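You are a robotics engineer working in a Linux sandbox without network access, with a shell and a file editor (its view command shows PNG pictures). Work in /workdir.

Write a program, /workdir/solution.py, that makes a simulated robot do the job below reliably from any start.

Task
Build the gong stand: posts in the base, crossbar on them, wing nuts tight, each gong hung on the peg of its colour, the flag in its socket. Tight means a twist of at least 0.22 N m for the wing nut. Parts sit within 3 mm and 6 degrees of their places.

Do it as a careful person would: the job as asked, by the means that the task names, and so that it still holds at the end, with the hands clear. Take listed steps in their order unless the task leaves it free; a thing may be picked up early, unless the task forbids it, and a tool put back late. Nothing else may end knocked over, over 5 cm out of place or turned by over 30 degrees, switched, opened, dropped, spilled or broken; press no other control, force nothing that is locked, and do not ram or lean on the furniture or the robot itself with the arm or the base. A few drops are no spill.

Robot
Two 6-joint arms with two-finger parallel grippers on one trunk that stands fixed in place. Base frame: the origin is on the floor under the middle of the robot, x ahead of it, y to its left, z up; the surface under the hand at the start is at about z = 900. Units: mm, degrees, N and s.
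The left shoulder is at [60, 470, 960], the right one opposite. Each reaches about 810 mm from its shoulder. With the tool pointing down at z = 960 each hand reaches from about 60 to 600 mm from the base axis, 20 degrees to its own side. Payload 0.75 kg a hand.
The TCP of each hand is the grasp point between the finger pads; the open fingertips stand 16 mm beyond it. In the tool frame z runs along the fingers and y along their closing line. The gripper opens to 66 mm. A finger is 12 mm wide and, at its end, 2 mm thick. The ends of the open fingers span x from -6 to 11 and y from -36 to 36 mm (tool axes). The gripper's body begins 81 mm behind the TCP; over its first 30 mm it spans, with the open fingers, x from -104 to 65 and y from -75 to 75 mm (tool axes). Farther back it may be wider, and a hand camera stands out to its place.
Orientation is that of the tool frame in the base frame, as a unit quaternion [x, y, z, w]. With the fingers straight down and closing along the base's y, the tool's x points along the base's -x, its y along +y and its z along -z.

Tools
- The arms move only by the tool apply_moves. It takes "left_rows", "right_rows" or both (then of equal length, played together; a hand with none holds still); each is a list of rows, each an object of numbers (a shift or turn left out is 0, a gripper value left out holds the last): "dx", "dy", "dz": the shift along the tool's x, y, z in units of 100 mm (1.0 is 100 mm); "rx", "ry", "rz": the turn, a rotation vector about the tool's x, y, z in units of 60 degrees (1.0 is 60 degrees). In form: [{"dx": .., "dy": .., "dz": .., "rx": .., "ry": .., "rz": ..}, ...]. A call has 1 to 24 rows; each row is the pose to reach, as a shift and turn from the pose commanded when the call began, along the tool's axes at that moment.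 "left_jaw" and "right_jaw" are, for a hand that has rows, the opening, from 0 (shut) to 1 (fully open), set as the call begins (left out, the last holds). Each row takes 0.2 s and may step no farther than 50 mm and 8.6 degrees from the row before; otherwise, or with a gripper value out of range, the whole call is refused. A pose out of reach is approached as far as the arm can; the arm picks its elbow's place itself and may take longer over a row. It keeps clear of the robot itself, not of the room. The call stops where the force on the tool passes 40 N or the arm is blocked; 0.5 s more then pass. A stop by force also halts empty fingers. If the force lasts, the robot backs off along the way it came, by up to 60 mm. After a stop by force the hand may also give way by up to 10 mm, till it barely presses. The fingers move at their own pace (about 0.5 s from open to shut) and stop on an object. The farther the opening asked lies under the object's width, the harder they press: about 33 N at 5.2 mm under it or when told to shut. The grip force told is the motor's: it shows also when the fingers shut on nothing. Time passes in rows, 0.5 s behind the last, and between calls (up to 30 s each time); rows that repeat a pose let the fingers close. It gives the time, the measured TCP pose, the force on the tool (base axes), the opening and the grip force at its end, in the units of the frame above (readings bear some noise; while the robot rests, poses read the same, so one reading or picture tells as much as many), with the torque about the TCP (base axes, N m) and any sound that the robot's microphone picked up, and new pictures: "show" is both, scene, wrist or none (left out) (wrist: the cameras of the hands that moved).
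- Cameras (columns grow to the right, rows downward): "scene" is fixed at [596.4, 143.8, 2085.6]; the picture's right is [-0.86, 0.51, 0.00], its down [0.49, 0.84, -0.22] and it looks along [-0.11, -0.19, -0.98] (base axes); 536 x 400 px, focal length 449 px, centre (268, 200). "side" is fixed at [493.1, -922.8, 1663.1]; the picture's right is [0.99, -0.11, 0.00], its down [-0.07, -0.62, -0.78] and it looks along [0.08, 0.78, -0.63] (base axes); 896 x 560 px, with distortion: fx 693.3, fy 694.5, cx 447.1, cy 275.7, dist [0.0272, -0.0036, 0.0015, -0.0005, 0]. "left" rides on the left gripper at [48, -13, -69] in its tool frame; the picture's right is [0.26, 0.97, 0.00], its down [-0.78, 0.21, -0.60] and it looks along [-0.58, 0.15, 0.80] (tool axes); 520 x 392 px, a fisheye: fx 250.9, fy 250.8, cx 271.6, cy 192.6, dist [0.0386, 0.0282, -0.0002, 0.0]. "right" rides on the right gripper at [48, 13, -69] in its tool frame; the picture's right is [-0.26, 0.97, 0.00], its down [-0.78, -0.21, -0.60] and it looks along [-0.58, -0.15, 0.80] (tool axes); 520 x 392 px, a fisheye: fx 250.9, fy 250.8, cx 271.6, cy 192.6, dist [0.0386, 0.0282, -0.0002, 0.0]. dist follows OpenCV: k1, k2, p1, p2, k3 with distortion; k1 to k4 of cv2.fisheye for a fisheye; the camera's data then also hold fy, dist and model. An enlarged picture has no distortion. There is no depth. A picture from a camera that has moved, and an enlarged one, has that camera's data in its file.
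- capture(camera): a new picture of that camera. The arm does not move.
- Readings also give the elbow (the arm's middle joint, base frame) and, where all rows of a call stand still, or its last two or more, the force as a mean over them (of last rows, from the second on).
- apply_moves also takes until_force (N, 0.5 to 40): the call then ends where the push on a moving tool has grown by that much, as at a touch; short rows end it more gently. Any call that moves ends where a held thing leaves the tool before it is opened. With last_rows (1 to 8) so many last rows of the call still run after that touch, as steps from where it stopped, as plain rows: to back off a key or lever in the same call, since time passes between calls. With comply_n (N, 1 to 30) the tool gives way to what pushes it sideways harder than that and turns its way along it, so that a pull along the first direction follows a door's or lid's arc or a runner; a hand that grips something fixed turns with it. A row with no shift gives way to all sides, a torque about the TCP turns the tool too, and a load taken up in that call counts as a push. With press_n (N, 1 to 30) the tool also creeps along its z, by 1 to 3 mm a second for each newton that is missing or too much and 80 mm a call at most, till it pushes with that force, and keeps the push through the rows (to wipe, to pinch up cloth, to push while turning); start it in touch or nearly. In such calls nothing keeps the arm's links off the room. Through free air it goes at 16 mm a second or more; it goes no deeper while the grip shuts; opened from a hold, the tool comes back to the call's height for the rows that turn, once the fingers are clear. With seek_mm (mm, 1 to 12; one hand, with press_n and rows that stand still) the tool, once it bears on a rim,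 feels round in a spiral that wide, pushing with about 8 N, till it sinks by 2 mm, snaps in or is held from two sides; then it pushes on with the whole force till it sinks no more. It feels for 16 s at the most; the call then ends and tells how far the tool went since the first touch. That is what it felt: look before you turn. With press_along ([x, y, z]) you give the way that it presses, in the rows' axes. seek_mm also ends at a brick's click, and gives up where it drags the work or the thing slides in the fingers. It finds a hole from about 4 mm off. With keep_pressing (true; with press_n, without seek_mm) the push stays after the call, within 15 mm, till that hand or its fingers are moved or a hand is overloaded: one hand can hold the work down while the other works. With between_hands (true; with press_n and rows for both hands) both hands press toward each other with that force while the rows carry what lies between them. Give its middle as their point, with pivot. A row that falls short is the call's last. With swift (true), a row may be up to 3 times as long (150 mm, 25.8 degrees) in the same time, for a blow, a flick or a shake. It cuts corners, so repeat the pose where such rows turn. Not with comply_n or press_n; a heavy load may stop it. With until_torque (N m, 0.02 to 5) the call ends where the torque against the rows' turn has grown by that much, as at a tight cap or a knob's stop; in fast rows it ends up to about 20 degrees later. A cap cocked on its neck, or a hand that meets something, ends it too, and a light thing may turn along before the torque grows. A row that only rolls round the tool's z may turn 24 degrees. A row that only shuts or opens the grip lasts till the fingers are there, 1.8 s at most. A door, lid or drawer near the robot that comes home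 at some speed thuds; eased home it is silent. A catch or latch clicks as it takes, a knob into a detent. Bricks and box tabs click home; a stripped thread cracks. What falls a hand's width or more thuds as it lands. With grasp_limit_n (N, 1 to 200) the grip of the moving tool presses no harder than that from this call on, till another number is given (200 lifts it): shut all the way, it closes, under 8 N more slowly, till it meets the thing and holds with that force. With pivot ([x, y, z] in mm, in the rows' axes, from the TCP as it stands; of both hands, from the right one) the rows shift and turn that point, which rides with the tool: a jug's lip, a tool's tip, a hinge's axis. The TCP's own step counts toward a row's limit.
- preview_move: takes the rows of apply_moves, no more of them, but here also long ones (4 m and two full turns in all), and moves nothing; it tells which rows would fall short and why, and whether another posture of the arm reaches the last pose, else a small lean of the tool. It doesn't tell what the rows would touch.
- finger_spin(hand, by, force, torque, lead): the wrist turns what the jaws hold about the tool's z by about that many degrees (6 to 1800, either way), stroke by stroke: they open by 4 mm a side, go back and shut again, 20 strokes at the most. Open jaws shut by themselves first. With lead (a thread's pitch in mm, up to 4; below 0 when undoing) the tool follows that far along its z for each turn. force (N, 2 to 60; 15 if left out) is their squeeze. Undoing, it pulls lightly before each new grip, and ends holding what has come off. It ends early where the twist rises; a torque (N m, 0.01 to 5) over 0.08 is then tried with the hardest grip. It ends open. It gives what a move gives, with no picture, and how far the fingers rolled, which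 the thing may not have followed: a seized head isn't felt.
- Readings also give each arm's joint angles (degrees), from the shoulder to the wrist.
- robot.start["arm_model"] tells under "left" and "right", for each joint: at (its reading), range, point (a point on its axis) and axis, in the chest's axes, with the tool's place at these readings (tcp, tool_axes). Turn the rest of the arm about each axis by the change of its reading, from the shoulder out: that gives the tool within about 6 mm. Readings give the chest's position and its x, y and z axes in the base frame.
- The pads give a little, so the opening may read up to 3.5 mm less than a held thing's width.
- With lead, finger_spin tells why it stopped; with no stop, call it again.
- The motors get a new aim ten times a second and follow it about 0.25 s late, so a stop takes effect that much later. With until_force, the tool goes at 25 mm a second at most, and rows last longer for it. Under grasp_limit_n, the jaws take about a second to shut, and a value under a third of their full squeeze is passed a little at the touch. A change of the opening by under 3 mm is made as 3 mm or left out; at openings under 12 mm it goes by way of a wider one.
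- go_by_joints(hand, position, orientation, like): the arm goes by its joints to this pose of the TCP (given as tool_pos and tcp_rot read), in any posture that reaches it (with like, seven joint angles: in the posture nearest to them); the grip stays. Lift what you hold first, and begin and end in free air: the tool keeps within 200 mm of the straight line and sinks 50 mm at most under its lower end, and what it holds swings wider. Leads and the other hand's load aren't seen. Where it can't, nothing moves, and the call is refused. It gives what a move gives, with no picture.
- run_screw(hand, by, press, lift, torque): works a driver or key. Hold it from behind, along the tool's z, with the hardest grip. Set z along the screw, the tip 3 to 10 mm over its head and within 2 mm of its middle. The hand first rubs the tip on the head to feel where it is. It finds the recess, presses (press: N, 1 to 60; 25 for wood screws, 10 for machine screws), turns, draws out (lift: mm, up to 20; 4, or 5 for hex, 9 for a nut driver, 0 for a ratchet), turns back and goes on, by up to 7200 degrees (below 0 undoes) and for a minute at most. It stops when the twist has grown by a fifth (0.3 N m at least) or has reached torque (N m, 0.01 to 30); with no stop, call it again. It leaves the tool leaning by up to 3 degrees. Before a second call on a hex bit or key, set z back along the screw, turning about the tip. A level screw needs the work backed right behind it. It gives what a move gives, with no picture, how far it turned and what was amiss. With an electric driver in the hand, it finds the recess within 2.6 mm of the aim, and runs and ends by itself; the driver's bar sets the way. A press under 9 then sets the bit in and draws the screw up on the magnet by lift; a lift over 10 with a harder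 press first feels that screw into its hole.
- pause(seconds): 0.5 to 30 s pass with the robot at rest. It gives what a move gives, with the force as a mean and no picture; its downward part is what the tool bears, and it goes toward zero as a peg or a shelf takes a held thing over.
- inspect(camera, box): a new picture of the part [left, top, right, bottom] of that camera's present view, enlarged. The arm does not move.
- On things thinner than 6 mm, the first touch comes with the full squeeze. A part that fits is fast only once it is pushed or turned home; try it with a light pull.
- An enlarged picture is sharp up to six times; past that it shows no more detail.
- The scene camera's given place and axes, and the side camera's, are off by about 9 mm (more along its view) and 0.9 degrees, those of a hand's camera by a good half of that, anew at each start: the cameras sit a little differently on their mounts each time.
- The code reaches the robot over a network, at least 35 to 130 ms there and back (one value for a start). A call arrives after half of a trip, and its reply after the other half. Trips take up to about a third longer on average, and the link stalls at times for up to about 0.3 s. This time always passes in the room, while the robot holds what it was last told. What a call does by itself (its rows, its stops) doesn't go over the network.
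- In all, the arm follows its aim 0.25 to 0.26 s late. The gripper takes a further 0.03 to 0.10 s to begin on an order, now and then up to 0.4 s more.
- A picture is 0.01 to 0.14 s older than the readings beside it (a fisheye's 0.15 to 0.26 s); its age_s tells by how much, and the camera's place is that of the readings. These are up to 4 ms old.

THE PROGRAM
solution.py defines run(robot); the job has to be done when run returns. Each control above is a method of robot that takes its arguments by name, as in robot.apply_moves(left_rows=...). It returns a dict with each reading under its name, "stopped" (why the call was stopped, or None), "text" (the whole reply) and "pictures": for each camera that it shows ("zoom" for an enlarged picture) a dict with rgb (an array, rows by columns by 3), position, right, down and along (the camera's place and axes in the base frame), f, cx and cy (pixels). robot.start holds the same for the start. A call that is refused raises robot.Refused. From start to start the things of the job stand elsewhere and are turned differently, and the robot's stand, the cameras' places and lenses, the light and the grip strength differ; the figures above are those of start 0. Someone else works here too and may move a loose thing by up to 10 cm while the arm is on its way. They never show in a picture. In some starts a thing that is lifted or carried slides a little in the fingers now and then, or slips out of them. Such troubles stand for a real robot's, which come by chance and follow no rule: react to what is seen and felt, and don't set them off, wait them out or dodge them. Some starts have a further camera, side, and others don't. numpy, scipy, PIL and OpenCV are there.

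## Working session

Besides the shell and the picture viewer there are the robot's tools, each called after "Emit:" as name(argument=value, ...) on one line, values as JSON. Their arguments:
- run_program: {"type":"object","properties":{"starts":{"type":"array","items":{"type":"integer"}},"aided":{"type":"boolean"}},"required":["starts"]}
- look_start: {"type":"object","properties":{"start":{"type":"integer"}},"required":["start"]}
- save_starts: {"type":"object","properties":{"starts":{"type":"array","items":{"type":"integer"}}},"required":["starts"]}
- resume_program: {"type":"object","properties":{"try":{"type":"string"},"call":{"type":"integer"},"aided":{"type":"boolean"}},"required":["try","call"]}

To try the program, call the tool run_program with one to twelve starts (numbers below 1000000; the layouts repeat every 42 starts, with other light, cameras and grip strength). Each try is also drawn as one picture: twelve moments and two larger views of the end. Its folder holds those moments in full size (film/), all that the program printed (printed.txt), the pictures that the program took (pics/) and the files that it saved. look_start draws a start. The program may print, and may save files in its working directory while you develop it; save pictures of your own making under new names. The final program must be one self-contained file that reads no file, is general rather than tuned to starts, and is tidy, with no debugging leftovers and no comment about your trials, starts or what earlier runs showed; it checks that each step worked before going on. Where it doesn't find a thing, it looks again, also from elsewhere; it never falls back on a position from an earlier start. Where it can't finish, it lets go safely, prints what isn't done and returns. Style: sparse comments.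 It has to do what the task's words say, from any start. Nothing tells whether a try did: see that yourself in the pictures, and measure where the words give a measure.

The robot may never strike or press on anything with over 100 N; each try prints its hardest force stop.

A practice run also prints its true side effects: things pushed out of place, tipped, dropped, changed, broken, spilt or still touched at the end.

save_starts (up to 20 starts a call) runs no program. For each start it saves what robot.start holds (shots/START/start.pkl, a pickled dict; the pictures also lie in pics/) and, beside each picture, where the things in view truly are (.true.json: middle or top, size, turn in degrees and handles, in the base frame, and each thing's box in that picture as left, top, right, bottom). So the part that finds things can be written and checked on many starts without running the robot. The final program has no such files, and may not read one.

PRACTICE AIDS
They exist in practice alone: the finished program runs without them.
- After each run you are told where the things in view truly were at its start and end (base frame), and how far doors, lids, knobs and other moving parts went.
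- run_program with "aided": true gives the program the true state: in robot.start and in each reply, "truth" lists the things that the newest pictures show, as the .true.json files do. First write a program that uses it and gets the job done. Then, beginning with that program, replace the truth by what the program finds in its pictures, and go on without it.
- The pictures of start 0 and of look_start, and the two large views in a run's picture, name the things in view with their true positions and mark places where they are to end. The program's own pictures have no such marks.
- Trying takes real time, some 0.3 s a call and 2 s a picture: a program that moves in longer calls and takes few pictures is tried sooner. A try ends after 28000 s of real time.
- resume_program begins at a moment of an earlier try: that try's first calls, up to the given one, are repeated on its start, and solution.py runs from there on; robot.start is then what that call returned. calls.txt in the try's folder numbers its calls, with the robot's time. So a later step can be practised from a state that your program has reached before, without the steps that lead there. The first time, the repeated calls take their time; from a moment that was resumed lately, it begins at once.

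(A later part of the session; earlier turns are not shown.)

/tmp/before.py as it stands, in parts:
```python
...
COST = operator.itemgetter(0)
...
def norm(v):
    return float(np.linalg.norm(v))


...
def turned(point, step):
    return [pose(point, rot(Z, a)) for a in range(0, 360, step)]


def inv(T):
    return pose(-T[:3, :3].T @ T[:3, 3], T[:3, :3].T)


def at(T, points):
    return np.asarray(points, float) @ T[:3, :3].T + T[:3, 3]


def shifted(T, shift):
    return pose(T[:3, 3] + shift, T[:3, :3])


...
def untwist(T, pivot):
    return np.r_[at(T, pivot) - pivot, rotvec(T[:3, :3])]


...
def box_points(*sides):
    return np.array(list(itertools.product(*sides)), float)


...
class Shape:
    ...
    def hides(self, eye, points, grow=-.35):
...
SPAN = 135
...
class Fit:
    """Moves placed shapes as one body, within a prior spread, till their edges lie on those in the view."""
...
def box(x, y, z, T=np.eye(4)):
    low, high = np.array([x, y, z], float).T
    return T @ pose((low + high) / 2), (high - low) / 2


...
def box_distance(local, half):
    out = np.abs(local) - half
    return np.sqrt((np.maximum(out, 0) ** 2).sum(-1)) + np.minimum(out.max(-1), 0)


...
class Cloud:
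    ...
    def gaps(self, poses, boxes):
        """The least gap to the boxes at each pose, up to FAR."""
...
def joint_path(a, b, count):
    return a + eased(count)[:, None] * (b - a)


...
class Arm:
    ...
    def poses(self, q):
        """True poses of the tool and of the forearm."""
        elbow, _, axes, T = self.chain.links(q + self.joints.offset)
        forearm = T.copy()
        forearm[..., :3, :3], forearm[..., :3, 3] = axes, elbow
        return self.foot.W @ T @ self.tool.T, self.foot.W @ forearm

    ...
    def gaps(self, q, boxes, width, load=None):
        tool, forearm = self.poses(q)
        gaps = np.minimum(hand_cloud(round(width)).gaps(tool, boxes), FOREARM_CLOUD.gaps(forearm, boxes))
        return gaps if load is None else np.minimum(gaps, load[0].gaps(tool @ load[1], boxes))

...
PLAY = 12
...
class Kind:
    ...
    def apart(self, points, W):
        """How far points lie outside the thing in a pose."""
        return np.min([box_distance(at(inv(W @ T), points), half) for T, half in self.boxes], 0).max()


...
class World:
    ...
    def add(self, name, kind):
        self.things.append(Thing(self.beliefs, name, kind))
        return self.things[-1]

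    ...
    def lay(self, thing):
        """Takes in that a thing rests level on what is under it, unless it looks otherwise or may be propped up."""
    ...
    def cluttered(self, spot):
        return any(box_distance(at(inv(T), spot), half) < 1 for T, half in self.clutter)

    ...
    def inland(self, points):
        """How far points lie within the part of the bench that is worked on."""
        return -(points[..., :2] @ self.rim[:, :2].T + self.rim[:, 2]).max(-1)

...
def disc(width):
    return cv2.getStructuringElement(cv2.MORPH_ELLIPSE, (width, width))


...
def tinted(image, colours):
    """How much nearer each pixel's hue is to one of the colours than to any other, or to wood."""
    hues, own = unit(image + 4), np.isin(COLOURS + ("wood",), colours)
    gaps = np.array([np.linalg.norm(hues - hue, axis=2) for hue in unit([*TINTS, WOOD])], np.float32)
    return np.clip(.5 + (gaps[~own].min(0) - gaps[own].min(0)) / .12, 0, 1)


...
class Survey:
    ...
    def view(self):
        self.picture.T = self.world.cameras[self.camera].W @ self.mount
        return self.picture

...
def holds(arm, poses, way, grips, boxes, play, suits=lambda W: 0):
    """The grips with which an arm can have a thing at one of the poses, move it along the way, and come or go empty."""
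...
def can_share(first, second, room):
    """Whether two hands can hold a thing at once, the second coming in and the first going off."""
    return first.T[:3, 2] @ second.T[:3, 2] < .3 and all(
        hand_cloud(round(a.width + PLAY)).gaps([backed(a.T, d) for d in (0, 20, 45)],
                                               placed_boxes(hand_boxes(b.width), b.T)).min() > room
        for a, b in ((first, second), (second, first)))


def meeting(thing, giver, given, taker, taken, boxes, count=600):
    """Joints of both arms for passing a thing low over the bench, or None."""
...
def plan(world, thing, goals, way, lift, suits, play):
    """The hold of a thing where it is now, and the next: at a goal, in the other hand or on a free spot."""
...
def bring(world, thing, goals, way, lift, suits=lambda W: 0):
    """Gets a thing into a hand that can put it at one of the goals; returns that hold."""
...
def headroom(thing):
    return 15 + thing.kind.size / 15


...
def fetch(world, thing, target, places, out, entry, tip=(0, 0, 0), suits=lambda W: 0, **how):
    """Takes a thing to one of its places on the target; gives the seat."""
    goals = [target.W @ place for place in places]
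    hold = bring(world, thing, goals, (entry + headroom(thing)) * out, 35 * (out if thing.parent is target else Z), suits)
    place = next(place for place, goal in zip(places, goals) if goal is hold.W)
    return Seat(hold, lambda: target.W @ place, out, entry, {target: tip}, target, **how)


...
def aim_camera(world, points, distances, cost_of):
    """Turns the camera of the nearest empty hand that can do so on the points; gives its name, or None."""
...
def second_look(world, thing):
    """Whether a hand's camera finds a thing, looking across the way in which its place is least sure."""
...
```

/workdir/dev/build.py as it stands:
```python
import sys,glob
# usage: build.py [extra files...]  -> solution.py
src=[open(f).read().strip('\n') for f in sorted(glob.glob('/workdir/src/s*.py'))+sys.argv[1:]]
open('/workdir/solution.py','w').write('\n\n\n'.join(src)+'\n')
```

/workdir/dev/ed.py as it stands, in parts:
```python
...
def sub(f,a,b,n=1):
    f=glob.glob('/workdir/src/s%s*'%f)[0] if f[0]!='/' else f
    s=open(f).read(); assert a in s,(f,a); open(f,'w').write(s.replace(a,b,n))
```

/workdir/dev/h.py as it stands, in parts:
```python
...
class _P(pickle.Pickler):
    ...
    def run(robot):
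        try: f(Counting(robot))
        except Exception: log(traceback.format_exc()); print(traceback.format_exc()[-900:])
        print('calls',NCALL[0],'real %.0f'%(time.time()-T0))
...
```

```bash
cd /workdir/dev; python3 build.py; cp ../solution.py /tmp/before.py; cp -r ../src ../src_bak_040; python3 - <<'E'
from ed import sub
def brk(f,a,b,n):
    sub(f,a+' '+b,a+'\n'+' '*n+b)
sub('40','DOWN = np.diag([-1.0, 1, -1])\n','')
sub('20','strength = np.where(peak, contrast ** 2 / (contrast ** 2 + .025 ** 2) / (1 + (askew / (here ** 2 + .1)) ** 2), 0)',
 'strength = np.where(peak, contrast ** 2 / (contrast ** 2 + .025 ** 2)\n                            / (1 + (askew / (here ** 2 + .1)) ** 2), 0)')
brk('35','rows @ untwist(W @ inv(a.W), W[:3, 3]),','np.diag(np.square(sigmas)), gate)',26)
brk('40','all((self.gaps(path[k::4], boxes, self.width, load)','> np.minimum(gaps',29)
sub('40','path += list(joint_path(a, b, int(max(size[:3].sum() * 1.3, size[3:].sum() * .9) / (5 if self.held else 7)) + 3))',
 'rows = max(size[:3].sum() * 1.3, size[3:].sum() * .9) / (5 if self.held else 7)\n                path += list(joint_path(a, b, int(rows) + 3))')
sub('50','''        boxes = [box((-90, 90), (-90, 90), (-100, 50), arm.stand) for arm in self.arms]
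        for thing in self.things:
            if (thing.found or thing.mounted) and thing not in without and all(thing is not arm.held for arm in self.arms):''',
'''        boxes = [box((-90, 90), (-90, 90), (-100, 50), arm.stand) for arm in self.arms]
        for thing in self.things:
            if (thing.found or thing.mounted) and thing not in (*without, self.left.held, self.right.held):''')
sub('55','The bench at a pixel to the millimetre, pieced together from enlarged pictures and turned to look straight down.','The bench from straight above at a pixel to the millimetre, pieced together from enlarged pictures.')
sub('55','''            rank = best[v, u] - .15 * self.world.cluttered(spot) - (0 if last is None else norm((spot - last)[:2]) / 1500)
            found.append((-rank, [(near[k], shifted(poses[k], spot)) for k in np.argsort(-near)[:int(3000 / kind.size) + 10]]))''',
'''            far = 0 if last is None else norm((spot - last)[:2])
            rows = [(near[k], shifted(poses[k], spot)) for k in np.argsort(-near)[:int(3000 / kind.size) + 10]]
            found.append((far / 1500 + .15 * self.world.cluttered(spot) - best[v, u], rows))''')
sub('55','''            marked, screens = [], [(shape, T) for shape, T in others if shape.hides(at(inv(T), eye), at(inv(T), around), 5).any()]
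''','''            screens = [(shape, T) for shape, T in others if shape.hides(at(inv(T), eye), at(inv(T), around), 5).any()]
            marked = []
''')
brk('55','fit = Fit(self.view, [(shape, W @ T) for shape, T in body],','np.diag([3, 3, 6, tilt',26)
sub('55','''                found.append((fit.quality - 1.5 / max(fit.support, 1) + min(kind.cloud.gaps(W, props)[0] + 2, 0) / 10, W))''',
'''                overlap = max(-2 - kind.cloud.gaps(W, props)[0], 0)
                found.append((fit.quality - 1.5 / max(fit.support, 1) - overlap / 10, W))''')
sub('57','''        samples.append(rows[np.searchsorted(run, (np.arange(count) + .5) / count * run[-1]), :6] - np.r_[kind.centre, 0 * Z])''',
'''        even = np.searchsorted(run, (np.arange(count) + .5) / count * run[-1])
        samples.append(rows[even, :6] - np.r_[kind.centre, 0 * Z])''')
sub('57','''        weight = (.3 + .7 * cv2.dilate(tinted(view.image, kind.colours), disc(5))) * (1 - .6 * cv2.dilate(known, disc(5)))''',
'''        hue = cv2.dilate(tinted(view.image, kind.colours), disc(5))
        weight = (.3 + .7 * hue) * (1 - .6 * cv2.dilate(known, disc(5)))''')
sub('60','''        wanted = np.isfinite(costs[np.arange(len(grips)), choice]) & [rank < 3 or k not in found for k in range(len(grips))]''',
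'''        wanted = np.isfinite(costs[np.arange(len(grips)), choice])
        wanted &= [rank < 3 or k not in found for k in range(len(grips))]''')
sub('60','''        starts = sorted((h for arm in world.arms for h in holds(arm, [thing.W], lift, kind.grips, boxes, play)), key=COST)
    ends = sorted((h for arm in world.arms for h in
                   holds(arm, goals, way, kind.grips + [h.grip for h in starts if arm is holder], boxes, 6, suits)), key=COST)
    chains = [(a.cost + b.cost - a.grip.cost, a, b) for a in starts for b in ends if a.arm is b.arm and a.grip is b.grip]''',
'''        starts = [h for arm in world.arms for h in holds(arm, [thing.W], lift, kind.grips, boxes, play)]
    ends = [h for arm in world.arms for h in
            holds(arm, goals, way, kind.grips + [h.grip for h in starts if arm is holder], boxes, 6, suits)]
    starts, ends = sorted(starts, key=COST), sorted(ends, key=COST)
    chains = [(a.cost + b.cost - a.grip.cost, a, b) for a in starts for b in ends
              if a.arm is b.arm and a.grip is b.grip]''')
sub('60','''        if a.arm is b.arm or can_share(a.grip, b.grip, first_room) and meeting(thing, a.arm, a.grip, b.arm, b.grip, boxes):''',
'''        if a.arm is b.arm or (can_share(a.grip, b.grip, first_room)
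                              and meeting(thing, a.arm, a.grip, b.arm, b.grip, boxes)):''')
sub('60',"Empties a hand whose hold can't be trusted; a thing that is still in it and not in its seat goes to a free spot.","Empties a hand whose hold can't be trusted; what is still in it and not in its seat goes to a free spot.")
sub('60','''    room = np.minimum(np.min([box_distance(at(inv(T), ends + up * Z), half) for T, half in boxes for up in (50, 110)], 0), 120)
    cost = (np.maximum(60 - world.inland(ends), 0) - room) / 3 - thing.kind.cloud.gaps(sweep[:, -1], boxes)''',
'''    room = np.min([box_distance(at(inv(T), ends + up * Z), half) for T, half in boxes for up in (50, 110)], 0)
    cost = (np.maximum(60 - world.inland(ends), 0) - room.clip(max=120)) / 3
    cost -= thing.kind.cloud.gaps(sweep[:, -1], boxes)''')
sub('60','''        pair = plan(world, thing, goals, way, lift, suits, PLAY) or plan(world, thing, goals, way, lift, suits, PLAY / 2)''',
'''        pair = (plan(world, thing, goals, way, lift, suits, PLAY)
                or plan(world, thing, goals, way, lift, suits, PLAY / 2))''')
sub('70','''    goals = [target.W @ place for place in places]
    hold = bring(world, thing, goals, (entry + headroom(thing)) * out, 35 * (out if thing.parent is target else Z), suits)''',
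'''    goals, lift = [target.W @ place for place in places], 35 * (out if thing.parent is target else Z)
    hold = bring(world, thing, goals, (entry + headroom(thing)) * out, lift, suits)''')
sub('70','''    seat = fetch(world, gong, bar, turned((world.pegs[colour], -25, 7 - hole), 180), -bar.W[:3, 1], 12, hole * Z, sinks=3.2)''',
'''    places = turned((world.pegs[colour], -25, 7 - hole), 180)
    seat = fetch(world, gong, bar, places, -bar.W[:3, 1], 12, hole * Z, sinks=3.2)''')
sub('80','''        camera = aim_camera(world, spot + box_points((-20, 0, 20), (-20, 0, 20), (0, 12)), np.add((160, 240), kind.size / 2),
                            lambda''','''        camera = aim_camera(world, spot + box_points((-20, 0, 20), (-20, 0, 20), (0, 12)),
                            np.add((160, 240), kind.size / 2),
                            lambda''')
sub('80','''    W = max((V for V in W @ np.array(turned(0 * Z, 90)) if kind.apart(at(V, kind.points), W) < .5), key=lambda V: V[2, 1])''',
'''    alike = [V for V in W @ np.array(turned(0 * Z, 90)) if kind.apart(at(V, kind.points), W) < .5]
    W = max(alike, key=lambda V: V[2, 1])''')
sub('80','''        if seen and (not thing.kind.grips or second_look(world, thing) and (world.lay(thing) or second_look(world, thing))):''',
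'''        if seen and (not thing.kind.grips
                     or second_look(world, thing) and (world.lay(thing) or second_look(world, thing))):''')
brk('80','do(set_post, world, post, x))','for post, x in zip(world.posts, (-SPAN, SPAN))],',13)
E
grep -q "^DOWN" h.py || sed -i '2a DOWN=np.diag([-1.0,1,-1])' h.py; python3 build.py; python3 lint.py | head -5; grep -n "__eq__" ../solution.py; diff /tmp/before.py ../solution.py | grep -c '^[<>]'; sed -n 60,131p ../src/s00_geom.py | head -5 >/dev/null; export OMP_NUM_THREADS=1 OPENBLAS_NUM_THREADS=1 PYTHONPATH=.:$PYTHONPATH; python3 build.py h.py m1.py; timeout 400 python3 kinsim.py 039_start86 2>&1 | tail -3 | cut -c1-300
```

```text
unused []
undefined set()
lines 2970 long []
over120 0
624 # Rows of z, least and most x, inner and outer y of a finger
82
039_start86 0h 2h 3r 5d 6d 7h 11h | cpu 74 move 811 base 56 4
```

Emit:
run_program(starts=[100,101,102,103,104,105,106,107])

```text
start 100: the program ran to its end; ended at 3199 s after 1203 calls; force stops 0; side effects: gong nut1 on the floor; picture: runs/041_start100/film.png
truly, at the start (base frame, mm): gong stand base middle [527.0, 22.0, 917.0], turned -92.0 degrees; square post middle [539.0, -247.0, 974.0], turned -83.0 degrees; square post middle [545.0, -297.0, 974.0], turned -83.0 degrees; white gong middle [431.0, 332.0, 942.0], turned -91.0 degrees; yellow gong middle [506.0, 273.0, 940.0], turned -91.0 degrees; orange gong middle [508.0, 389.0, 938.0], turned -91.0 degrees; red gong middle [432.0, 390.0, 936.0], turned -91.0 degrees; green gong middle [507.0, 331.0, 935.0], turned -91.0 degrees; blue gong middle [430.0, 274.0, 933.0], turned -91.0 degrees; crossbar middle [417.0, 33.0, 914.0], turned -94.0 degrees; wind flag middle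 [552.0, -363.0, 942.0], turned -83.0 degrees; wing nut middle [357.0, -161.0, 908.0], turned 84.0 degrees; wing nut middle [459.0, -197.0, 908.0], turned -56.0 degrees; wax tin lid middle [625.0, -120.0, 919.0], turned -90.0 degrees; paste wax tin middle [625.0, -120.0, 910.0], turned -90.0 degrees; post holder middle [545.0, -297.0, 912.0], turned -83.0 degrees
truly, at the end (base frame, mm): gong stand base middle [527.0, 22.0, 917.0], turned -92.0 degrees; square post middle [532.0, 157.0, 977.0], turned 87.0 degrees; square post middle [521.0, -112.0, 977.0], turned -93.0 degrees; white gong middle [431.0, 332.0, 942.0], turned -91.0 degrees; yellow gong middle [506.0, 273.0, 940.0], turned -91.0 degrees; orange gong middle [508.0, 389.0, 938.0], turned -91.0 degrees; red gong middle [432.0, 390.0, 936.0], turned -91.0 degrees; green gong middle [507.0, 331.0, 935.0], turned -91.0 degrees; blue gong middle [430.0, 274.0, 933.0], turned -91.0 degrees; crossbar middle [514.0, 23.0, 1034.0], turned -92.0 degrees; wind flag middle [552.0, -363.0, 942.0], turned -83.0 degrees; wing nut middle [532.0, 157.0, 1051.0], turned 134.0 degrees; wing nut middle [286.0, -83.0, 11.0], turned 23.0 degrees; slotted gong holder middle [469.0, 331.0, 908.0], turned -91.0 degrees; hex key middle [625.0, 580.0, 902.0], turned -70.0 degrees; empty rifle magazine middle [625.0, 685.0, 927.0], turned -78.0 degrees
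truly, parts that move: top store unit drawer slides from 0 (shut) to 475 (open) mm: 0 at the start, 0 to 0 on the way, -0 at the end; kitchen scale tare button slides from 0 (shut) to 2 (open) mm: -0 at the start, -0 to -0 on the way, -0 at the end
Gave up: the wing nut is nowhere to be seen.
Not done: a wing nut on its stud, a wing nut tight, a wing nut tight, the blue gong on its peg, the white gong on its peg, the red gong on its peg, the yellow gong on its peg, the green gong on its peg, the orange gong on its peg, the flag in its socket.
troubles [('Lost the wing nut is not where it was though', 3), ('Slipped the wing nut slipped from the right ', 1), ('Trouble the wing nut is nowhere to be seen l', 6)] sim 3199.0
calls 1203 real 3356

start 101: the program ran to its end; ended at 1804 s after 1058 calls; force stops 0; side effects: none; picture: runs/041_start101/film.png
truly, at the start (base frame, mm): gong stand base middle [530.0, -100.0, 917.0], turned -90.0 degrees; square post middle [523.0, -315.0, 974.0], turned -79.0 degrees; square post middle [533.0, -364.0, 974.0], turned -79.0 degrees; white gong middle [435.0, 207.0, 942.0], turned -105.0 degrees; yellow gong middle [494.0, 131.0, 940.0], turned -105.0 degrees; orange gong middle [523.0, 244.0, 938.0], turned -105.0 degrees; red gong middle [450.0, 263.0, 936.0], turned -105.0 degrees; green gong middle [509.0, 187.0, 935.0], turned -105.0 degrees; blue gong middle [420.0, 151.0, 933.0], turned -105.0 degrees; crossbar middle [424.0, -135.0, 914.0], turned -88.0 degrees; wind flag middle [546.0, -429.0, 942.0], turned -79.0 degrees; wing nut middle [348.0, -148.0, 908.0], turned 111.0 degrees; wing nut middle [406.0, -408.0, 908.0], turned -29.0 degrees; empty rifle magazine middle [625.0,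 585.0, 927.0], turned -78.0 degrees; hex key middle [625.0, 480.0, 902.0], turned -70.0 degrees
truly, at the end (base frame, mm): gong stand base middle [476.0, -72.0, 917.0], turned -72.0 degrees; square post middle [435.0, 57.0, 977.0], turned 15.0 degrees; square post middle [517.0, -201.0, 977.0], turned 15.0 degrees; white gong middle [421.0, 17.0, 1003.0], turned -72.0 degrees; yellow gong middle [436.0, -27.0, 1005.0], turned 107.0 degrees; orange gong middle [448.0, -68.0, 1007.0], turned 108.0 degrees; red gong middle [461.0, -106.0, 1009.0], turned 108.0 degrees; green gong middle [472.0, -142.0, 1011.0], turned 108.0 degrees; blue gong middle [484.0, -177.0, 1012.0], turned 108.0 degrees; crossbar middle [463.0, -76.0, 1034.0], turned -72.0 degrees; wind flag middle [481.0, -86.0, 1071.0], turned -72.0 degrees; wing nut middle [435.0, 57.0, 1045.0], turned 105.0 degrees; wing nut middle [517.0, -201.0, 1045.0], turned 155.0 degrees; post holder middle [532.0, -364.0, 912.0], turned -79.0 degrees; empty rifle magazine middle [625.0, 585.0, 927.0], turned -78.0 degrees; hex key middle [625.0, 480.0, 902.0], turned -70.0 degrees
truly, parts that move: kitchen scale tare button slides from 0 (shut) to 2 (open) mm: -0 at the start, -0 to -0 on the way, -0 at the end; top store unit drawer slides from 0 (shut) to 475 (open) mm: 0 at the start, 0 to 0 on the way, 0 at the end
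The gong stand is built.
troubles [('Lost the blue gong is not where it was thoug', 1)] sim 1804.3
calls 1058 real 1962

start 102: the program ran to its end; ended at 1668 s after 998 calls; force stops 0; side effects: none; picture: runs/041_start102/film.png
truly, at the start (base frame, mm): gong stand base middle [476.0, -17.0, 917.0], turned 89.0 degrees; square post middle [415.0, -225.0, 974.0], turned -75.0 degrees; square post middle [428.0, -274.0, 974.0], turned -75.0 degrees; white gong middle [354.0, 288.0, 942.0], turned -86.0 degrees; yellow gong middle [434.0, 236.0, 940.0], turned -86.0 degrees; orange gong middle [426.0, 351.0, 938.0], turned -86.0 degrees; red gong middle [350.0, 346.0, 936.0], turned -86.0 degrees; green gong middle [430.0, 294.0, 935.0], turned -86.0 degrees; blue gong middle [358.0, 230.0, 933.0], turned -86.0 degrees; crossbar middle [355.0, 2.0, 914.0], turned -76.0 degrees; wind flag middle [445.0, -338.0, 942.0], turned -76.0 degrees; wing nut middle [293.0, -349.0, 908.0], turned -88.0 degrees; wing nut middle [317.0, -195.0, 908.0], turned 78.0 degrees; slotted gong holder middle [392.0, 291.0, 908.0], turned -86.0 degrees; post holder middle [428.0, -274.0, 912.0], turned -75.0 degrees; wax tin lid middle [575.0, -120.0, 919.0], turned -90.0 degrees
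truly, at the end (base frame, mm): gong stand base middle [476.0, -18.0, 917.0], turned 89.0 degrees; square post middle [478.0, 117.0, 977.0], turned -3.0 degrees; square post middle [475.0, -153.0, 977.0], turned 176.0 degrees; white gong middle [453.0, 86.0, 1003.0], turned -91.0 degrees; yellow gong middle [452.0, 38.0, 1005.0], turned -91.0 degrees; orange gong middle [452.0, -5.0, 1007.0], turned -91.0 degrees; red gong middle [451.0, -44.0, 1009.0], turned -91.0 degrees; green gong middle [451.0, -82.0, 1011.0], turned 89.0 degrees; blue gong middle [450.0, -119.0, 1012.0], turned 89.0 degrees; crossbar middle [464.0, -17.0, 1034.0], turned -91.0 degrees; wind flag middle [477.0, -32.0, 1071.0], turned -91.0 degrees; wing nut middle [474.0, -153.0, 1045.0], turned 116.0 degrees; wing nut middle [478.0, 117.0, 1045.0], turned 98.0 degrees; hex key middle [575.0, 580.0, 902.0], turned -70.0 degrees; slotted gong holder middle [391.0, 291.0, 908.0], turned -86.0 degrees; empty rifle magazine middle [575.0, 685.0, 927.0], turned -78.0 degrees
truly, parts that move: kitchen scale tare button slides from 0 (shut) to 2 (open) mm: -0 at the start, -0 to -0 on the way, -0 at the end; top store unit drawer slides from 0 (shut) to 475 (open) mm: 0 at the start, 0 to 0 on the way, 0 at the end
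The gong stand is built.
troubles [] sim 1667.7
calls 998 real 1855

start 103: the program ran to its end; ended at 1812 s after 1045 calls; force stops 0; side effects: none; picture: runs/041_start103/film.png
truly, at the start (base frame, mm): gong stand base middle [521.0, -100.0, 917.0], turned -86.0 degrees; square post middle [543.0, -328.0, 974.0], turned -111.0 degrees; square post middle [525.0, -375.0, 974.0], turned -111.0 degrees; white gong middle [439.0, 236.0, 942.0], turned -108.0 degrees; yellow gong middle [494.0, 158.0, 940.0], turned -108.0 degrees; orange gong middle [529.0, 268.0, 938.0], turned -108.0 degrees; red gong middle [457.0, 292.0, 936.0], turned -108.0 degrees; green gong middle [512.0, 213.0, 935.0], turned -108.0 degrees; blue gong middle [421.0, 181.0, 933.0], turned -108.0 degrees; crossbar middle [395.0, -83.0, 914.0], turned 97.0 degrees; wind flag middle [501.0, -437.0, 942.0], turned -111.0 degrees; wing nut middle [408.0, -422.0, 908.0], turned 128.0 degrees; wing nut middle [409.0, -339.0, 908.0], turned -27.0 degrees; post holder middle [525.0, -375.0, 912.0], turned -111.0 degrees; empty rifle magazine middle [625.0, 585.0, 927.0], turned -78.0 degrees; wax tin lid middle [625.0, -220.0, 919.0], turned -90.0 degrees
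truly, at the end (base frame, mm): gong stand base middle [470.0, -85.0, 917.0], turned -69.0 degrees; square post middle [421.0, 41.0, 977.0], turned -71.0 degrees; square post middle [518.0, -211.0, 977.0], turned -71.0 degrees; white gong middle [409.0, 1.0, 1003.0], turned -69.0 degrees; yellow gong middle [426.0, -42.0, 1005.0], turned 111.0 degrees; orange gong middle [442.0, -83.0, 1007.0], turned 111.0 degrees; red gong middle [456.0, -120.0, 1009.0], turned 111.0 degrees; green gong middle [471.0, -155.0, 1011.0], turned 111.0 degrees; blue gong middle [483.0, -190.0, 1012.0], turned 111.0 degrees; crossbar middle [457.0, -89.0, 1034.0], turned -69.0 degrees; wind flag middle [475.0, -99.0, 1071.0], turned -69.0 degrees; wing nut middle [518.0, -211.0, 1045.0], turned 143.0 degrees; wing nut middle [420.0, 41.0, 1045.0], turned 111.0 degrees; post holder middle [523.0, -376.0, 912.0], turned -111.0 degrees; empty rifle magazine middle [625.0, 585.0, 927.0], turned -78.0 degrees; hex key middle [625.0, 480.0, 902.0], turned -70.0 degrees
truly, parts that move: top store unit drawer slides from 0 (shut) to 475 (open) mm: 0 at the start, 0 to 0 on the way, 0 at the end
The gong stand is built.
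troubles [] sim 1811.7
calls 1045 real 1978

start 104: the program ran to its end; ended at 1576 s after 892 calls; force stops 0; side effects: none; picture: runs/041_start104/film.png
truly, at the start (base frame, mm): gong stand base middle [408.0, 18.0, 917.0], turned -98.0 degrees; square post middle [411.0, -261.0, 974.0], turned -100.0 degrees; square post middle [403.0, -311.0, 974.0], turned -100.0 degrees; white gong middle [359.0, 314.0, 942.0], turned -85.0 degrees; yellow gong middle [439.0, 263.0, 940.0], turned -85.0 degrees; orange gong middle [429.0, 378.0, 938.0], turned -85.0 degrees; red gong middle [354.0, 372.0, 936.0], turned -85.0 degrees; green gong middle [434.0, 320.0, 935.0], turned -85.0 degrees; blue gong middle [364.0, 256.0, 933.0], turned -85.0 degrees; crossbar middle [307.0, 56.0, 914.0], turned -91.0 degrees; wind flag middle [392.0, -376.0, 942.0], turned -100.0 degrees; wing nut middle [246.0, 13.0, 908.0], turned -110.0 degrees; wing nut middle [305.0, -351.0, 908.0], turned 27.0 degrees; slotted gong holder middle [396.0, 317.0, 908.0], turned -85.0 degrees; wax tin lid middle [525.0, -120.0, 919.0], turned -90.0 degrees; paste wax tin middle [525.0, -120.0, 910.0], turned -90.0 degrees
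truly, at the end (base frame, mm): gong stand base middle [408.0, 17.0, 917.0], turned -98.0 degrees; square post middle [427.0, 151.0, 977.0], turned -9.0 degrees; square post middle [389.0, -116.0, 977.0], turned -101.0 degrees; white gong middle [398.0, 123.0, 1003.0], turned -98.0 degrees; yellow gong middle [390.0, 76.0, 1005.0], turned -98.0 degrees; orange gong middle [384.0, 33.0, 1007.0], turned -98.0 degrees; red gong middle [379.0, -6.0, 1009.0], turned -98.0 degrees; green gong middle [374.0, -44.0, 1011.0], turned -98.0 degrees; blue gong middle [369.0, -81.0, 1012.0], turned -97.0 degrees; crossbar middle [395.0, 20.0, 1034.0], turned -98.0 degrees; wind flag middle [405.0, 3.0, 1071.0], turned -98.0 degrees; wing nut middle [426.0, 151.0, 1045.0], turned 61.0 degrees; wing nut middle [389.0, -116.0, 1045.0], turned 153.0 degrees; hex key middle [525.0, 580.0, 902.0], turned -70.0 degrees; empty rifle magazine middle [525.0, 685.0, 927.0], turned -78.0 degrees; post holder middle [403.0, -313.0, 912.0], turned -99.0 degrees
truly, parts that move: kitchen scale tare button slides from 0 (shut) to 2 (open) mm: -0 at the start, -0 to -0 on the way, -0 at the end; top store unit drawer slides from 0 (shut) to 475 (open) mm: 0 at the start, 0 to 0 on the way, 0 at the end
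The gong stand is built.
troubles [('Slipped the post slipped from the right hand', 1)] sim 1576.1
calls 892 real 1780

start 105: the program ran to its end; ended at 1645 s after 951 calls; force stops 0; side effects: none; picture: runs/041_start105/film.png
truly, at the start (base frame, mm): gong stand base middle [475.0, 51.0, 917.0], turned -93.0 degrees; square post middle [497.0, -181.0, 974.0], turned -104.0 degrees; square post middle [485.0, -229.0, 974.0], turned -104.0 degrees; white gong middle [400.0, 325.0, 942.0], turned -87.0 degrees; yellow gong middle [479.0, 271.0, 940.0], turned -87.0 degrees; orange gong middle [472.0, 387.0, 938.0], turned -87.0 degrees; red gong middle [396.0, 383.0, 936.0], turned -87.0 degrees; green gong middle [475.0, 329.0, 935.0], turned -87.0 degrees; blue gong middle [403.0, 267.0, 933.0], turned -87.0 degrees; crossbar middle [379.0, 40.0, 914.0], turned -92.0 degrees; wind flag middle [468.0, -293.0, 942.0], turned -104.0 degrees; wing nut middle [308.0, -142.0, 908.0], turned -86.0 degrees; wing nut middle [394.0, -213.0, 908.0], turned 36.0 degrees; slotted gong holder middle [438.0, 327.0, 908.0], turned -87.0 degrees; rifle scope middle [625.0, 192.0, 929.0], turned -88.0 degrees; post holder middle [485.0, -229.0, 912.0], turned -104.0 degrees
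truly, at the end (base frame, mm): gong stand base middle [475.0, 50.0, 917.0], turned -93.0 degrees; square post middle [482.0, 185.0, 977.0], turned 85.0 degrees; square post middle [467.0, -85.0, 977.0], turned -95.0 degrees; white gong middle [455.0, 153.0, 1003.0], turned -93.0 degrees; yellow gong middle [452.0, 106.0, 1005.0], turned -93.0 degrees; orange gong middle [452.0, 63.0, 1007.0], turned -93.0 degrees; red gong middle [448.0, 23.0, 1009.0], turned -93.0 degrees; green gong middle [446.0, -14.0, 1011.0], turned -93.0 degrees; blue gong middle [443.0, -51.0, 1012.0], turned -93.0 degrees; crossbar middle [461.0, 51.0, 1034.0], turned -93.0 degrees; wind flag middle [474.0, 35.0, 1071.0], turned -92.0 degrees; wing nut middle [482.0, 185.0, 1045.0], turned 82.0 degrees; wing nut middle [467.0, -86.0, 1045.0], turned 81.0 degrees; slotted gong holder middle [437.0, 326.0, 908.0], turned -86.0 degrees; hex key middle [575.0, 630.0, 902.0], turned -70.0 degrees; empty rifle magazine middle [575.0, 735.0, 927.0], turned -78.0 degrees
The gong stand is built.
troubles [] sim 1645.2
calls 951 real 1810

start 106: the program ran to its end; ended at 1611 s after 909 calls; force stops 0; side effects: none; picture: runs/041_start106/film.png
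truly, at the start (base frame, mm): gong stand base middle [452.0, 17.0, 917.0], turned -88.0 degrees; square post middle [469.0, -194.0, 974.0], turned -88.0 degrees; square post middle [471.0, -244.0, 974.0], turned -88.0 degrees; white gong middle [386.0, 309.0, 942.0], turned -104.0 degrees; yellow gong middle [446.0, 235.0, 940.0], turned -104.0 degrees; orange gong middle [474.0, 347.0, 938.0], turned -104.0 degrees; red gong middle [400.0, 365.0, 936.0], turned -104.0 degrees; green gong middle [460.0, 291.0, 935.0], turned -104.0 degrees; blue gong middle [372.0, 253.0, 933.0], turned -104.0 degrees; crossbar middle [362.0, -10.0, 914.0], turned -89.0 degrees; wind flag middle [473.0, -311.0, 942.0], turned -88.0 degrees; wing nut middle [383.0, -224.0, 908.0], turned -54.0 degrees; wing nut middle [331.0, -327.0, 908.0], turned 83.0 degrees; slotted gong holder middle [423.0, 300.0, 908.0], turned -104.0 degrees; post holder middle [471.0, -244.0, 912.0], turned -88.0 degrees; wax tin lid middle [575.0, -120.0, 919.0], turned -90.0 degrees
truly, at the end (base frame, mm): gong stand base middle [450.0, 17.0, 917.0], turned -89.0 degrees; square post middle [448.0, 152.0, 977.0], turned -2.0 degrees; square post middle [451.0, -118.0, 977.0], turned 178.0 degrees; white gong middle [424.0, 119.0, 1003.0], turned -90.0 degrees; yellow gong middle [425.0, 72.0, 1005.0], turned -89.0 degrees; orange gong middle [425.0, 29.0, 1007.0], turned -90.0 degrees; red gong middle [425.0, -11.0, 1009.0], turned -90.0 degrees; green gong middle [425.0, -49.0, 1011.0], turned -90.0 degrees; blue gong middle [426.0, -86.0, 1012.0], turned 90.0 degrees; crossbar middle [437.0, 17.0, 1034.0], turned -90.0 degrees; wind flag middle [449.0, 0.0, 1070.0], turned -90.0 degrees; wing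 nut middle [448.0, 152.0, 1045.0], turned 99.0 degrees; wing nut middle [451.0, -118.0, 1045.0], turned 131.0 degrees; hex key middle [575.0, 580.0, 902.0], turned -70.0 degrees; slotted gong holder middle [422.0, 300.0, 908.0], turned -104.0 degrees; empty rifle magazine middle [575.0, 685.0, 927.0], turned -78.0 degrees
The gong stand is built.
troubles [] sim 1610.5
calls 909 real 1794

start 107: the program ran to its end; ended at 1769 s after 1075 calls; force stops 0; side effects: none; picture: runs/041_start107/film.png
truly, at the start (base frame, mm): gong stand base middle [503.0, 23.0, 917.0], turned -97.0 degrees; square post middle [499.0, -176.0, 974.0], turned -85.0 degrees; square post middle [503.0, -226.0, 974.0], turned -85.0 degrees; white gong middle [464.0, 283.0, 942.0], turned -90.0 degrees; yellow gong middle [540.0, 225.0, 940.0], turned -90.0 degrees; orange gong middle [540.0, 341.0, 938.0], turned -90.0 degrees; red gong middle [464.0, 341.0, 936.0], turned -90.0 degrees; green gong middle [540.0, 283.0, 935.0], turned -90.0 degrees; blue gong middle [464.0, 225.0, 933.0], turned -90.0 degrees; crossbar middle [378.0, 7.0, 914.0], turned -86.0 degrees; wind flag middle [509.0, -293.0, 942.0], turned -85.0 degrees; wing nut middle [432.0, -228.0, 908.0], turned 127.0 degrees; wing nut middle [398.0, -328.0, 908.0], turned 162.0 degrees; slotted gong holder middle [502.0, 283.0, 908.0], turned -90.0 degrees; post holder middle [503.0, -226.0, 912.0], turned -85.0 degrees; wax tin lid middle [625.0, -120.0, 919.0], turned -90.0 degrees
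truly, at the end (base frame, mm): gong stand base middle [503.0, 22.0, 917.0], turned -97.0 degrees; square post middle [520.0, 156.0, 977.0], turned -10.0 degrees; square post middle [485.0, -112.0, 977.0], turned -99.0 degrees; white gong middle [492.0, 126.0, 1003.0], turned -98.0 degrees; yellow gong middle [484.0, 80.0, 1005.0], turned -97.0 degrees; orange gong middle [478.0, 37.0, 1007.0], turned -97.0 degrees; red gong middle [474.0, -3.0, 1009.0], turned -97.0 degrees; green gong middle [470.0, -41.0, 1011.0], turned -97.0 degrees; blue gong middle [464.0, -77.0, 1012.0], turned -96.0 degrees; crossbar middle [489.0, 24.0, 1034.0], turned -97.0 degrees; wind flag middle [517.0, 20.0, 1071.0], turned -7.0 degrees; wing nut middle [520.0, 156.0, 1045.0], turned 94.0 degrees; wing nut middle [485.0, -113.0, 1045.0], turned 147.0 degrees; hex key middle [625.0, 580.0, 902.0], turned -70.0 degrees; empty rifle magazine middle [625.0, 685.0, 927.0], turned -78.0 degrees; slotted gong holder middle [502.0, 283.0, 908.0], turned -90.0 degrees
truly, parts that move: top store unit drawer slides from 0 (shut) to 475 (open) mm: 0 at the start, 0 to 0 on the way, 0 at the end; kitchen scale tare button slides from 0 (shut) to 2 (open) mm: -0 at the start, -0 to -0 on the way, -0 at the end
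The gong stand is built.
troubles [('Slipped the crossbar slipped from the right ', 1), ('Lost the crossbar is not where it was though', 1), ('Slipped the crossbar slipped from the left h', 1), ('Slipped the white gong slipped from the left', 1), ('Slipped the green gong slipped from the left', 1)] sim 1768.8
calls 1075 real 1933
```

```bash
cd /workdir; grep -v -E "  fit |seat " runs/041_start100/log.txt | sed -n '/STEP 3/,$p' | cut -c1-210 | grep -v -E "HUNT|spots" | head -60
```

```text
[281 483/558] STEP 3 a wing nut on its stud
[281 483/567] plan 8.9s wing nut ('right', 4.0, array([ 0., -1., -0.]), array([ 0., 10., 22.])) ('right', 5.6, array([ 0., -1., -0.]), array([ 0., 10., 22.]))
[286 503/577] TROUBLE Lost the wing nut is not where it was thought to be reach_for<pick<bring<fetch<start_nut<attempt 
[286 503/577] STEP 3 a wing nut on its stud
[310 564/666] second_look 5.9s  wing nut True [ 350. -226.  908.]
[310 564/666] locate 81.3s  wing nut  None [ 349. -226.  908.]
[310 564/666] refind 88.5s  wing nut None [ 349. -226.  908.]
[310 564/671] plan 5.0s wing nut ('right', 28.3, array([-0.2, -1. ,  0. ]), array([ 3., 13., 22.])) ('right', 29.8, array([-0.2, -1. ,  0. ]), array([ 3., 13., 22.]))
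[323 586/684] closed right wing nut 34.2 35
[325 588/691] plan 4.5s wing nut ('right', 0.0, array([-0.2, -1. ,  0. ]), array([ 3., 12., 23.])) ('right', 6.1, array([-0.2, -1. ,  0. ]), array([ 3., 12., 23.]))
[333 606/706] put_down 15.1s  None
[333 606/710] plan 4.2s wing nut ('left', 25.8, array([-0.2, -0.9, -0.3]), array([ 2., 11., 16.])) ('left', 15.3, array([-0.2, -0.9, -0.3]), array([ 2., 11., 16.]))
[350 642/732] closed left wing nut 33.6 35
[352 644/738] plan 3.7s wing nut ('left', 0.0, array([-0.2, -0.9, -0.3]), array([ 1., 12., 19.])) ('left', 2.7, array([-0.2, -0.9, -0.3]), array([ 1., 12., 19.]))
[377 682/783] CHECKPOINT 4 call 377 rss 441
[377 682/783] STEP 4 a wing nut on its stud
[377 682/788] plan 5.0s wing nut ('right', 5.8, array([ 0., -1., -0.]), array([ 0., 10., 14.])) ('right', 3.4, array([ 0., -1., -0.]), array([ 0., 10., 14.]))
[383 704/801] TROUBLE Lost the wing nut is not where it was thought to be reach_for<pick<bring<fetch<start_nut<attempt 
[383 704/801] STEP 4 a wing nut on its stud
[407 766/865] second_look 5.4s  wing nut True [ 464. -198.  908.]
[407 766/865] locate 55.2s  wing nut  None [ 464. -198.  908.]
[407 766/865] refind 64.2s  wing nut None [ 464. -198.  908.]
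[407 766/870] plan 4.8s wing nut ('right', 34.7, array([ 0.7, -0.7,  0. ]), array([-13.,   6.,  12.])) ('right', 33.8, array([ 0.7, -0.7,  0. ]), array([-13.,   6.,  12.]))
[420 793/886] closed right wing nut 18.6 23.0
[422 795/892] plan 4.3s wing nut
[422 795/897] plan 4.4s wing nut
[422 795/901] plan 3.7s wing nut
[422 795/904] plan 3.7s wing nut
[427 823/927] shed 22.2s right None
[427 823/927] TROUBLE Lost the wing nut is not where it was thought to be bring<fetch<start_nut<attempt 
[427 823/927] STEP 4 a wing nut on its stud
[449 875/988] second_look 6.2s  wing nut True [ 441. -155.  908.]
[449 875/988] locate 57.8s  wing nut  None [ 441. -155.  909.]
[449 875/988] refind 61.5s  wing nut None [ 441. -155.  909.]
[449 875/992] plan 3.8s wing nut ('right', 22.7, array([ 0.2, -0.9, -0.3]), array([-2., 11., 16.])) ('right', 14.5, array([ 0.2, -0.9, -0.3]), array([-2., 11., 16.]))
[462 898/1007] closed right wing nut 33.9 35
[464 900/1013] plan 3.6s wing nut ('right', 0.0, array([ 0.2, -0.9, -0.2]), array([-2., 12., 17.])) ('right', 2.6, array([ 0.2, -0.9, -0.2]), array([-2., 12., 17.]))
[466 910/1024] STOP apply_moves stopped in row 18 (right hand): the held thing left the tool; the commanded pose is now the measured one
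[466 914/1024] TROUBLE Slipped the wing nut slipped from the right hand review<send<_send2<_send4<play<follow<travel<go<enter<start_nut<attempt 
[466 914/1024] STEP 4 a wing nut on its stud
[468 917/1026] shed 2.0s right None
[474 931/1038] second_look 5.7s  wing nut False [ 526. -113. 1048.]
[474 931/1038] is_at 6.3s  wing nut post  False [ 471.  -96. 1092.] [ 526. -113.  977.]
[567 1215/1349] TROUBLE Trouble the wing nut is nowhere to be seen locate<refind<attempt 
[567 1215/1349] STEP 4 a wing nut on its stud
[573 1234/1364] second_look 6.7s  wing nut False [ 526. -113. 1048.]
[573 1234/1364] is_at 7.4s  wing nut post  False [ 471.  -96. 1092.] [ 526. -113.  977.]
[688 1609/1817] TROUBLE Trouble the wing nut is nowhere to be seen locate<refind<attempt 
[688 1609/1817] STEP 4 a wing nut on its stud
[695 1629/1834] second_look 5.9s  wing nut False [ 526. -113. 1048.]
[695 1629/1834] is_at 6.6s  wing nut post  False [ 471.  -96. 1092.] [ 526. -113.  977.]
[817 1995/2222] TROUBLE Trouble the wing nut is nowhere to be seen locate<refind<attempt 
[817 1995/2222] STEP 4 a wing nut on its stud
[825 2020/2239] second_look 6.1s  wing nut False [ 526. -113. 1048.]
[825 2020/2239] is_at 6.7s  wing nut post  False [ 471.  -96. 1092.] [ 526. -113.  977.]
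[944 2373/2581] TROUBLE Trouble the wing nut is nowhere to be seen locate<refind<attempt 
[944 2373/2581] STEP 4 a wing nut on its stud
[952 2398/2598] second_look 6.1s  wing nut False [ 526. -113. 1048.]
[952 2398/2598] is_at 6.8s  wing nut post  False [ 471.  -96. 1092.] [ 526. -113.  977.]
[1077 2798/3003] TROUBLE Trouble the wing nut is nowhere to be seen locate<refind<attempt 
```

```bash
cd /workdir; sed -n '/377 682.*STEP 4/,/427 823/p' runs/041_start100/log.txt | cut -c1-190 | head -32; grep -E "find .*wing nut" runs/041_start100/log.txt | head -4;  cat dev/rk.py | cut -c1-220; cd runs/041_start100; ls f0286*.jpg f0383*.jpg f040[0-9]*.jpg f041*.jpg f042*.jpg h040*.jpg | tr '\n' ' '
```

```text
[377 682/783] STEP 4 a wing nut on its stud
[377 682/788] plan 5.0s wing nut ('right', 5.8, array([ 0., -1., -0.]), array([ 0., 10., 14.])) ('right', 3.4, array([ 0., -1., -0.]), array([ 0., 10., 14.]))
[383 704/801]   fit right wing_nut q 0.04 sup 3 [-0.2  0.4  0.3  0.2 -0.1  0.6] sd [2.1 2.2 2.2 3.6 3.6 3.2]
[383 704/801]   fit right wing_nut q 0.01 sup 0 [ 0.2 -0.2 -0.1 -0.   0.  -0. ] sd [2.1 2.2 2.2 3.6 3.6 3.2]
[383 704/801] TROUBLE Lost the wing nut is not where it was thought to be reach_for<pick<bring<fetch<start_nut<attempt 
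[383 704/801] STEP 4 a wing nut on its stud
[400 721/838] spots scene wing nut [ 362. -162.  909.] [[467.0, -183.0, 911.0], [602.0, -98.0, 911.0], [482.0, 22.0, 911.0], [480.0, -20.0, 911.0]]
[405 757/860] HUNT 0.60 4s [ 467. -183.  911.] [ 464. -198.  909.] [ 0.  1. -0.]
[405 757/860]   fit right wing_nut q 0.72 sup 53 [ 0.2 -0.2  0.5 -0.9  0.6  0.3] sd [2.1 2.1 2.1 3.8 3.8 3.8]
[407 766/865]   fit right wing_nut q 0.69 sup 61 [ 0.   0.1 -0.3  0.9  2.  -1. ] sd [1.6 1.7 1.9 1.9 2.2 1.6]
[407 766/865] second_look 5.4s  wing nut True [ 464. -198.  908.]
[407 766/865] locate 55.2s  wing nut  None [ 464. -198.  908.]
[407 766/865] refind 64.2s  wing nut None [ 464. -198.  908.]
[407 766/870] plan 4.8s wing nut ('right', 34.7, array([ 0.7, -0.7,  0. ]), array([-13.,   6.,  12.])) ('right', 33.8, array([ 0.7, -0.7,  0. ]), array([-13.,   6.,  12.]))
[411 783/879]   fit right wing_nut q 0.75 sup 59 [-0.7 -1.7  0.4  1.2 -0.   0.4] sd [2.2 2.2 2.1 3.2 3.2 3.1]
[414 786/881]   fit right wing_nut q 0.76 sup 57 [ 0.3 -0.2 -0.3  1.  -0.2  0. ] sd [1.1 1.1 1.2 1.3 1.4 1.2]
[420 793/886] closed right wing nut 18.6 23.0
[422 795/888]   fit right wing_nut q 0.75 sup 62 [ -3.5   0.1  -1.7   1.9   2.4 -11.6] sd [1.5 1.9 2.3 3.8 3.  2.3]
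[422 795/892] plan 4.3s wing nut
[422 795/897] plan 4.4s wing nut
[422 795/901] plan 3.7s wing nut
[422 795/904] plan 3.7s wing nut
[427 823/927] shed 22.2s right None
[68 172/189] find scene wing nut True [ 354. -166.  909.] [-0.  1.  0.] 23s
[69 172/211] find scene wing nut True [ 358. -158.  924.] [-0.  1.  0.] 22s
[310 564/666] refind 88.5s  wing nut None [ 349. -226.  908.]
[407 766/865] refind 64.2s  wing nut None [ 464. -198.  908.]
import sys
src=open('/workdir/dev/kinsim.py').read().split("if __name__")[0]
exec(src)
REC=[]
_s0=Arm.send
def _s1(self,aims,jaw=None,**how):
    if self.held and jaw is None:
        inside=inv(self.W)@self.held.W; P=(self.poses(np.array(aims))[0]@inside@np.r_[self.held.kind.centre,1])[:,:3]
        fr=[f.name for f in traceback.extract_stack()]
        w=self.world; rim=w.rim; w.rim=rim[:-1]; front=w.inland(P); w.rim=rim
        for p,i in zip(P,front): REC.append((self.held.name.split()[-1],'travel' in fr,p[2]-900,i,p[0]-w.base.centre[0]))
    return _s0(self,aims,jaw,**how)
Arm.send=_s1
for s in sys.argv[1:]:
    job(ck(s,'0') if '_' in s else world_of(int(s)),s)
for kind in ('post','crossbar','nut','gong','flag'):
    a=np.array([r[2:] for r in REC if r[0]==kind and r[1]]); 
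    risk=1/(1+np.exp(-(.25*a[:,0]-a[:,1])/12)); back=1/(1+np.exp(-(a[:,2]-30)/12))
    print(kind,'rows',len(a),'h mean/max %.0f %.0f'%(a[:,0].mean(),a[:,0].max()),'inland min %.0f'%a[:,1].min(),'edge risk %.3f back %.3f'%(risk.mean(),back.mean()))
f0286_right_wing_nut.jpg f0383_right_wing_nut.jpg f0405_right_wing_nut.jpg f0407_right_wing_nut.jpg f0411_right_wing_nut.jpg f0414_right_wing_nut.jpg f0422_right_wing_nut.jpg h0405.jpg 
```

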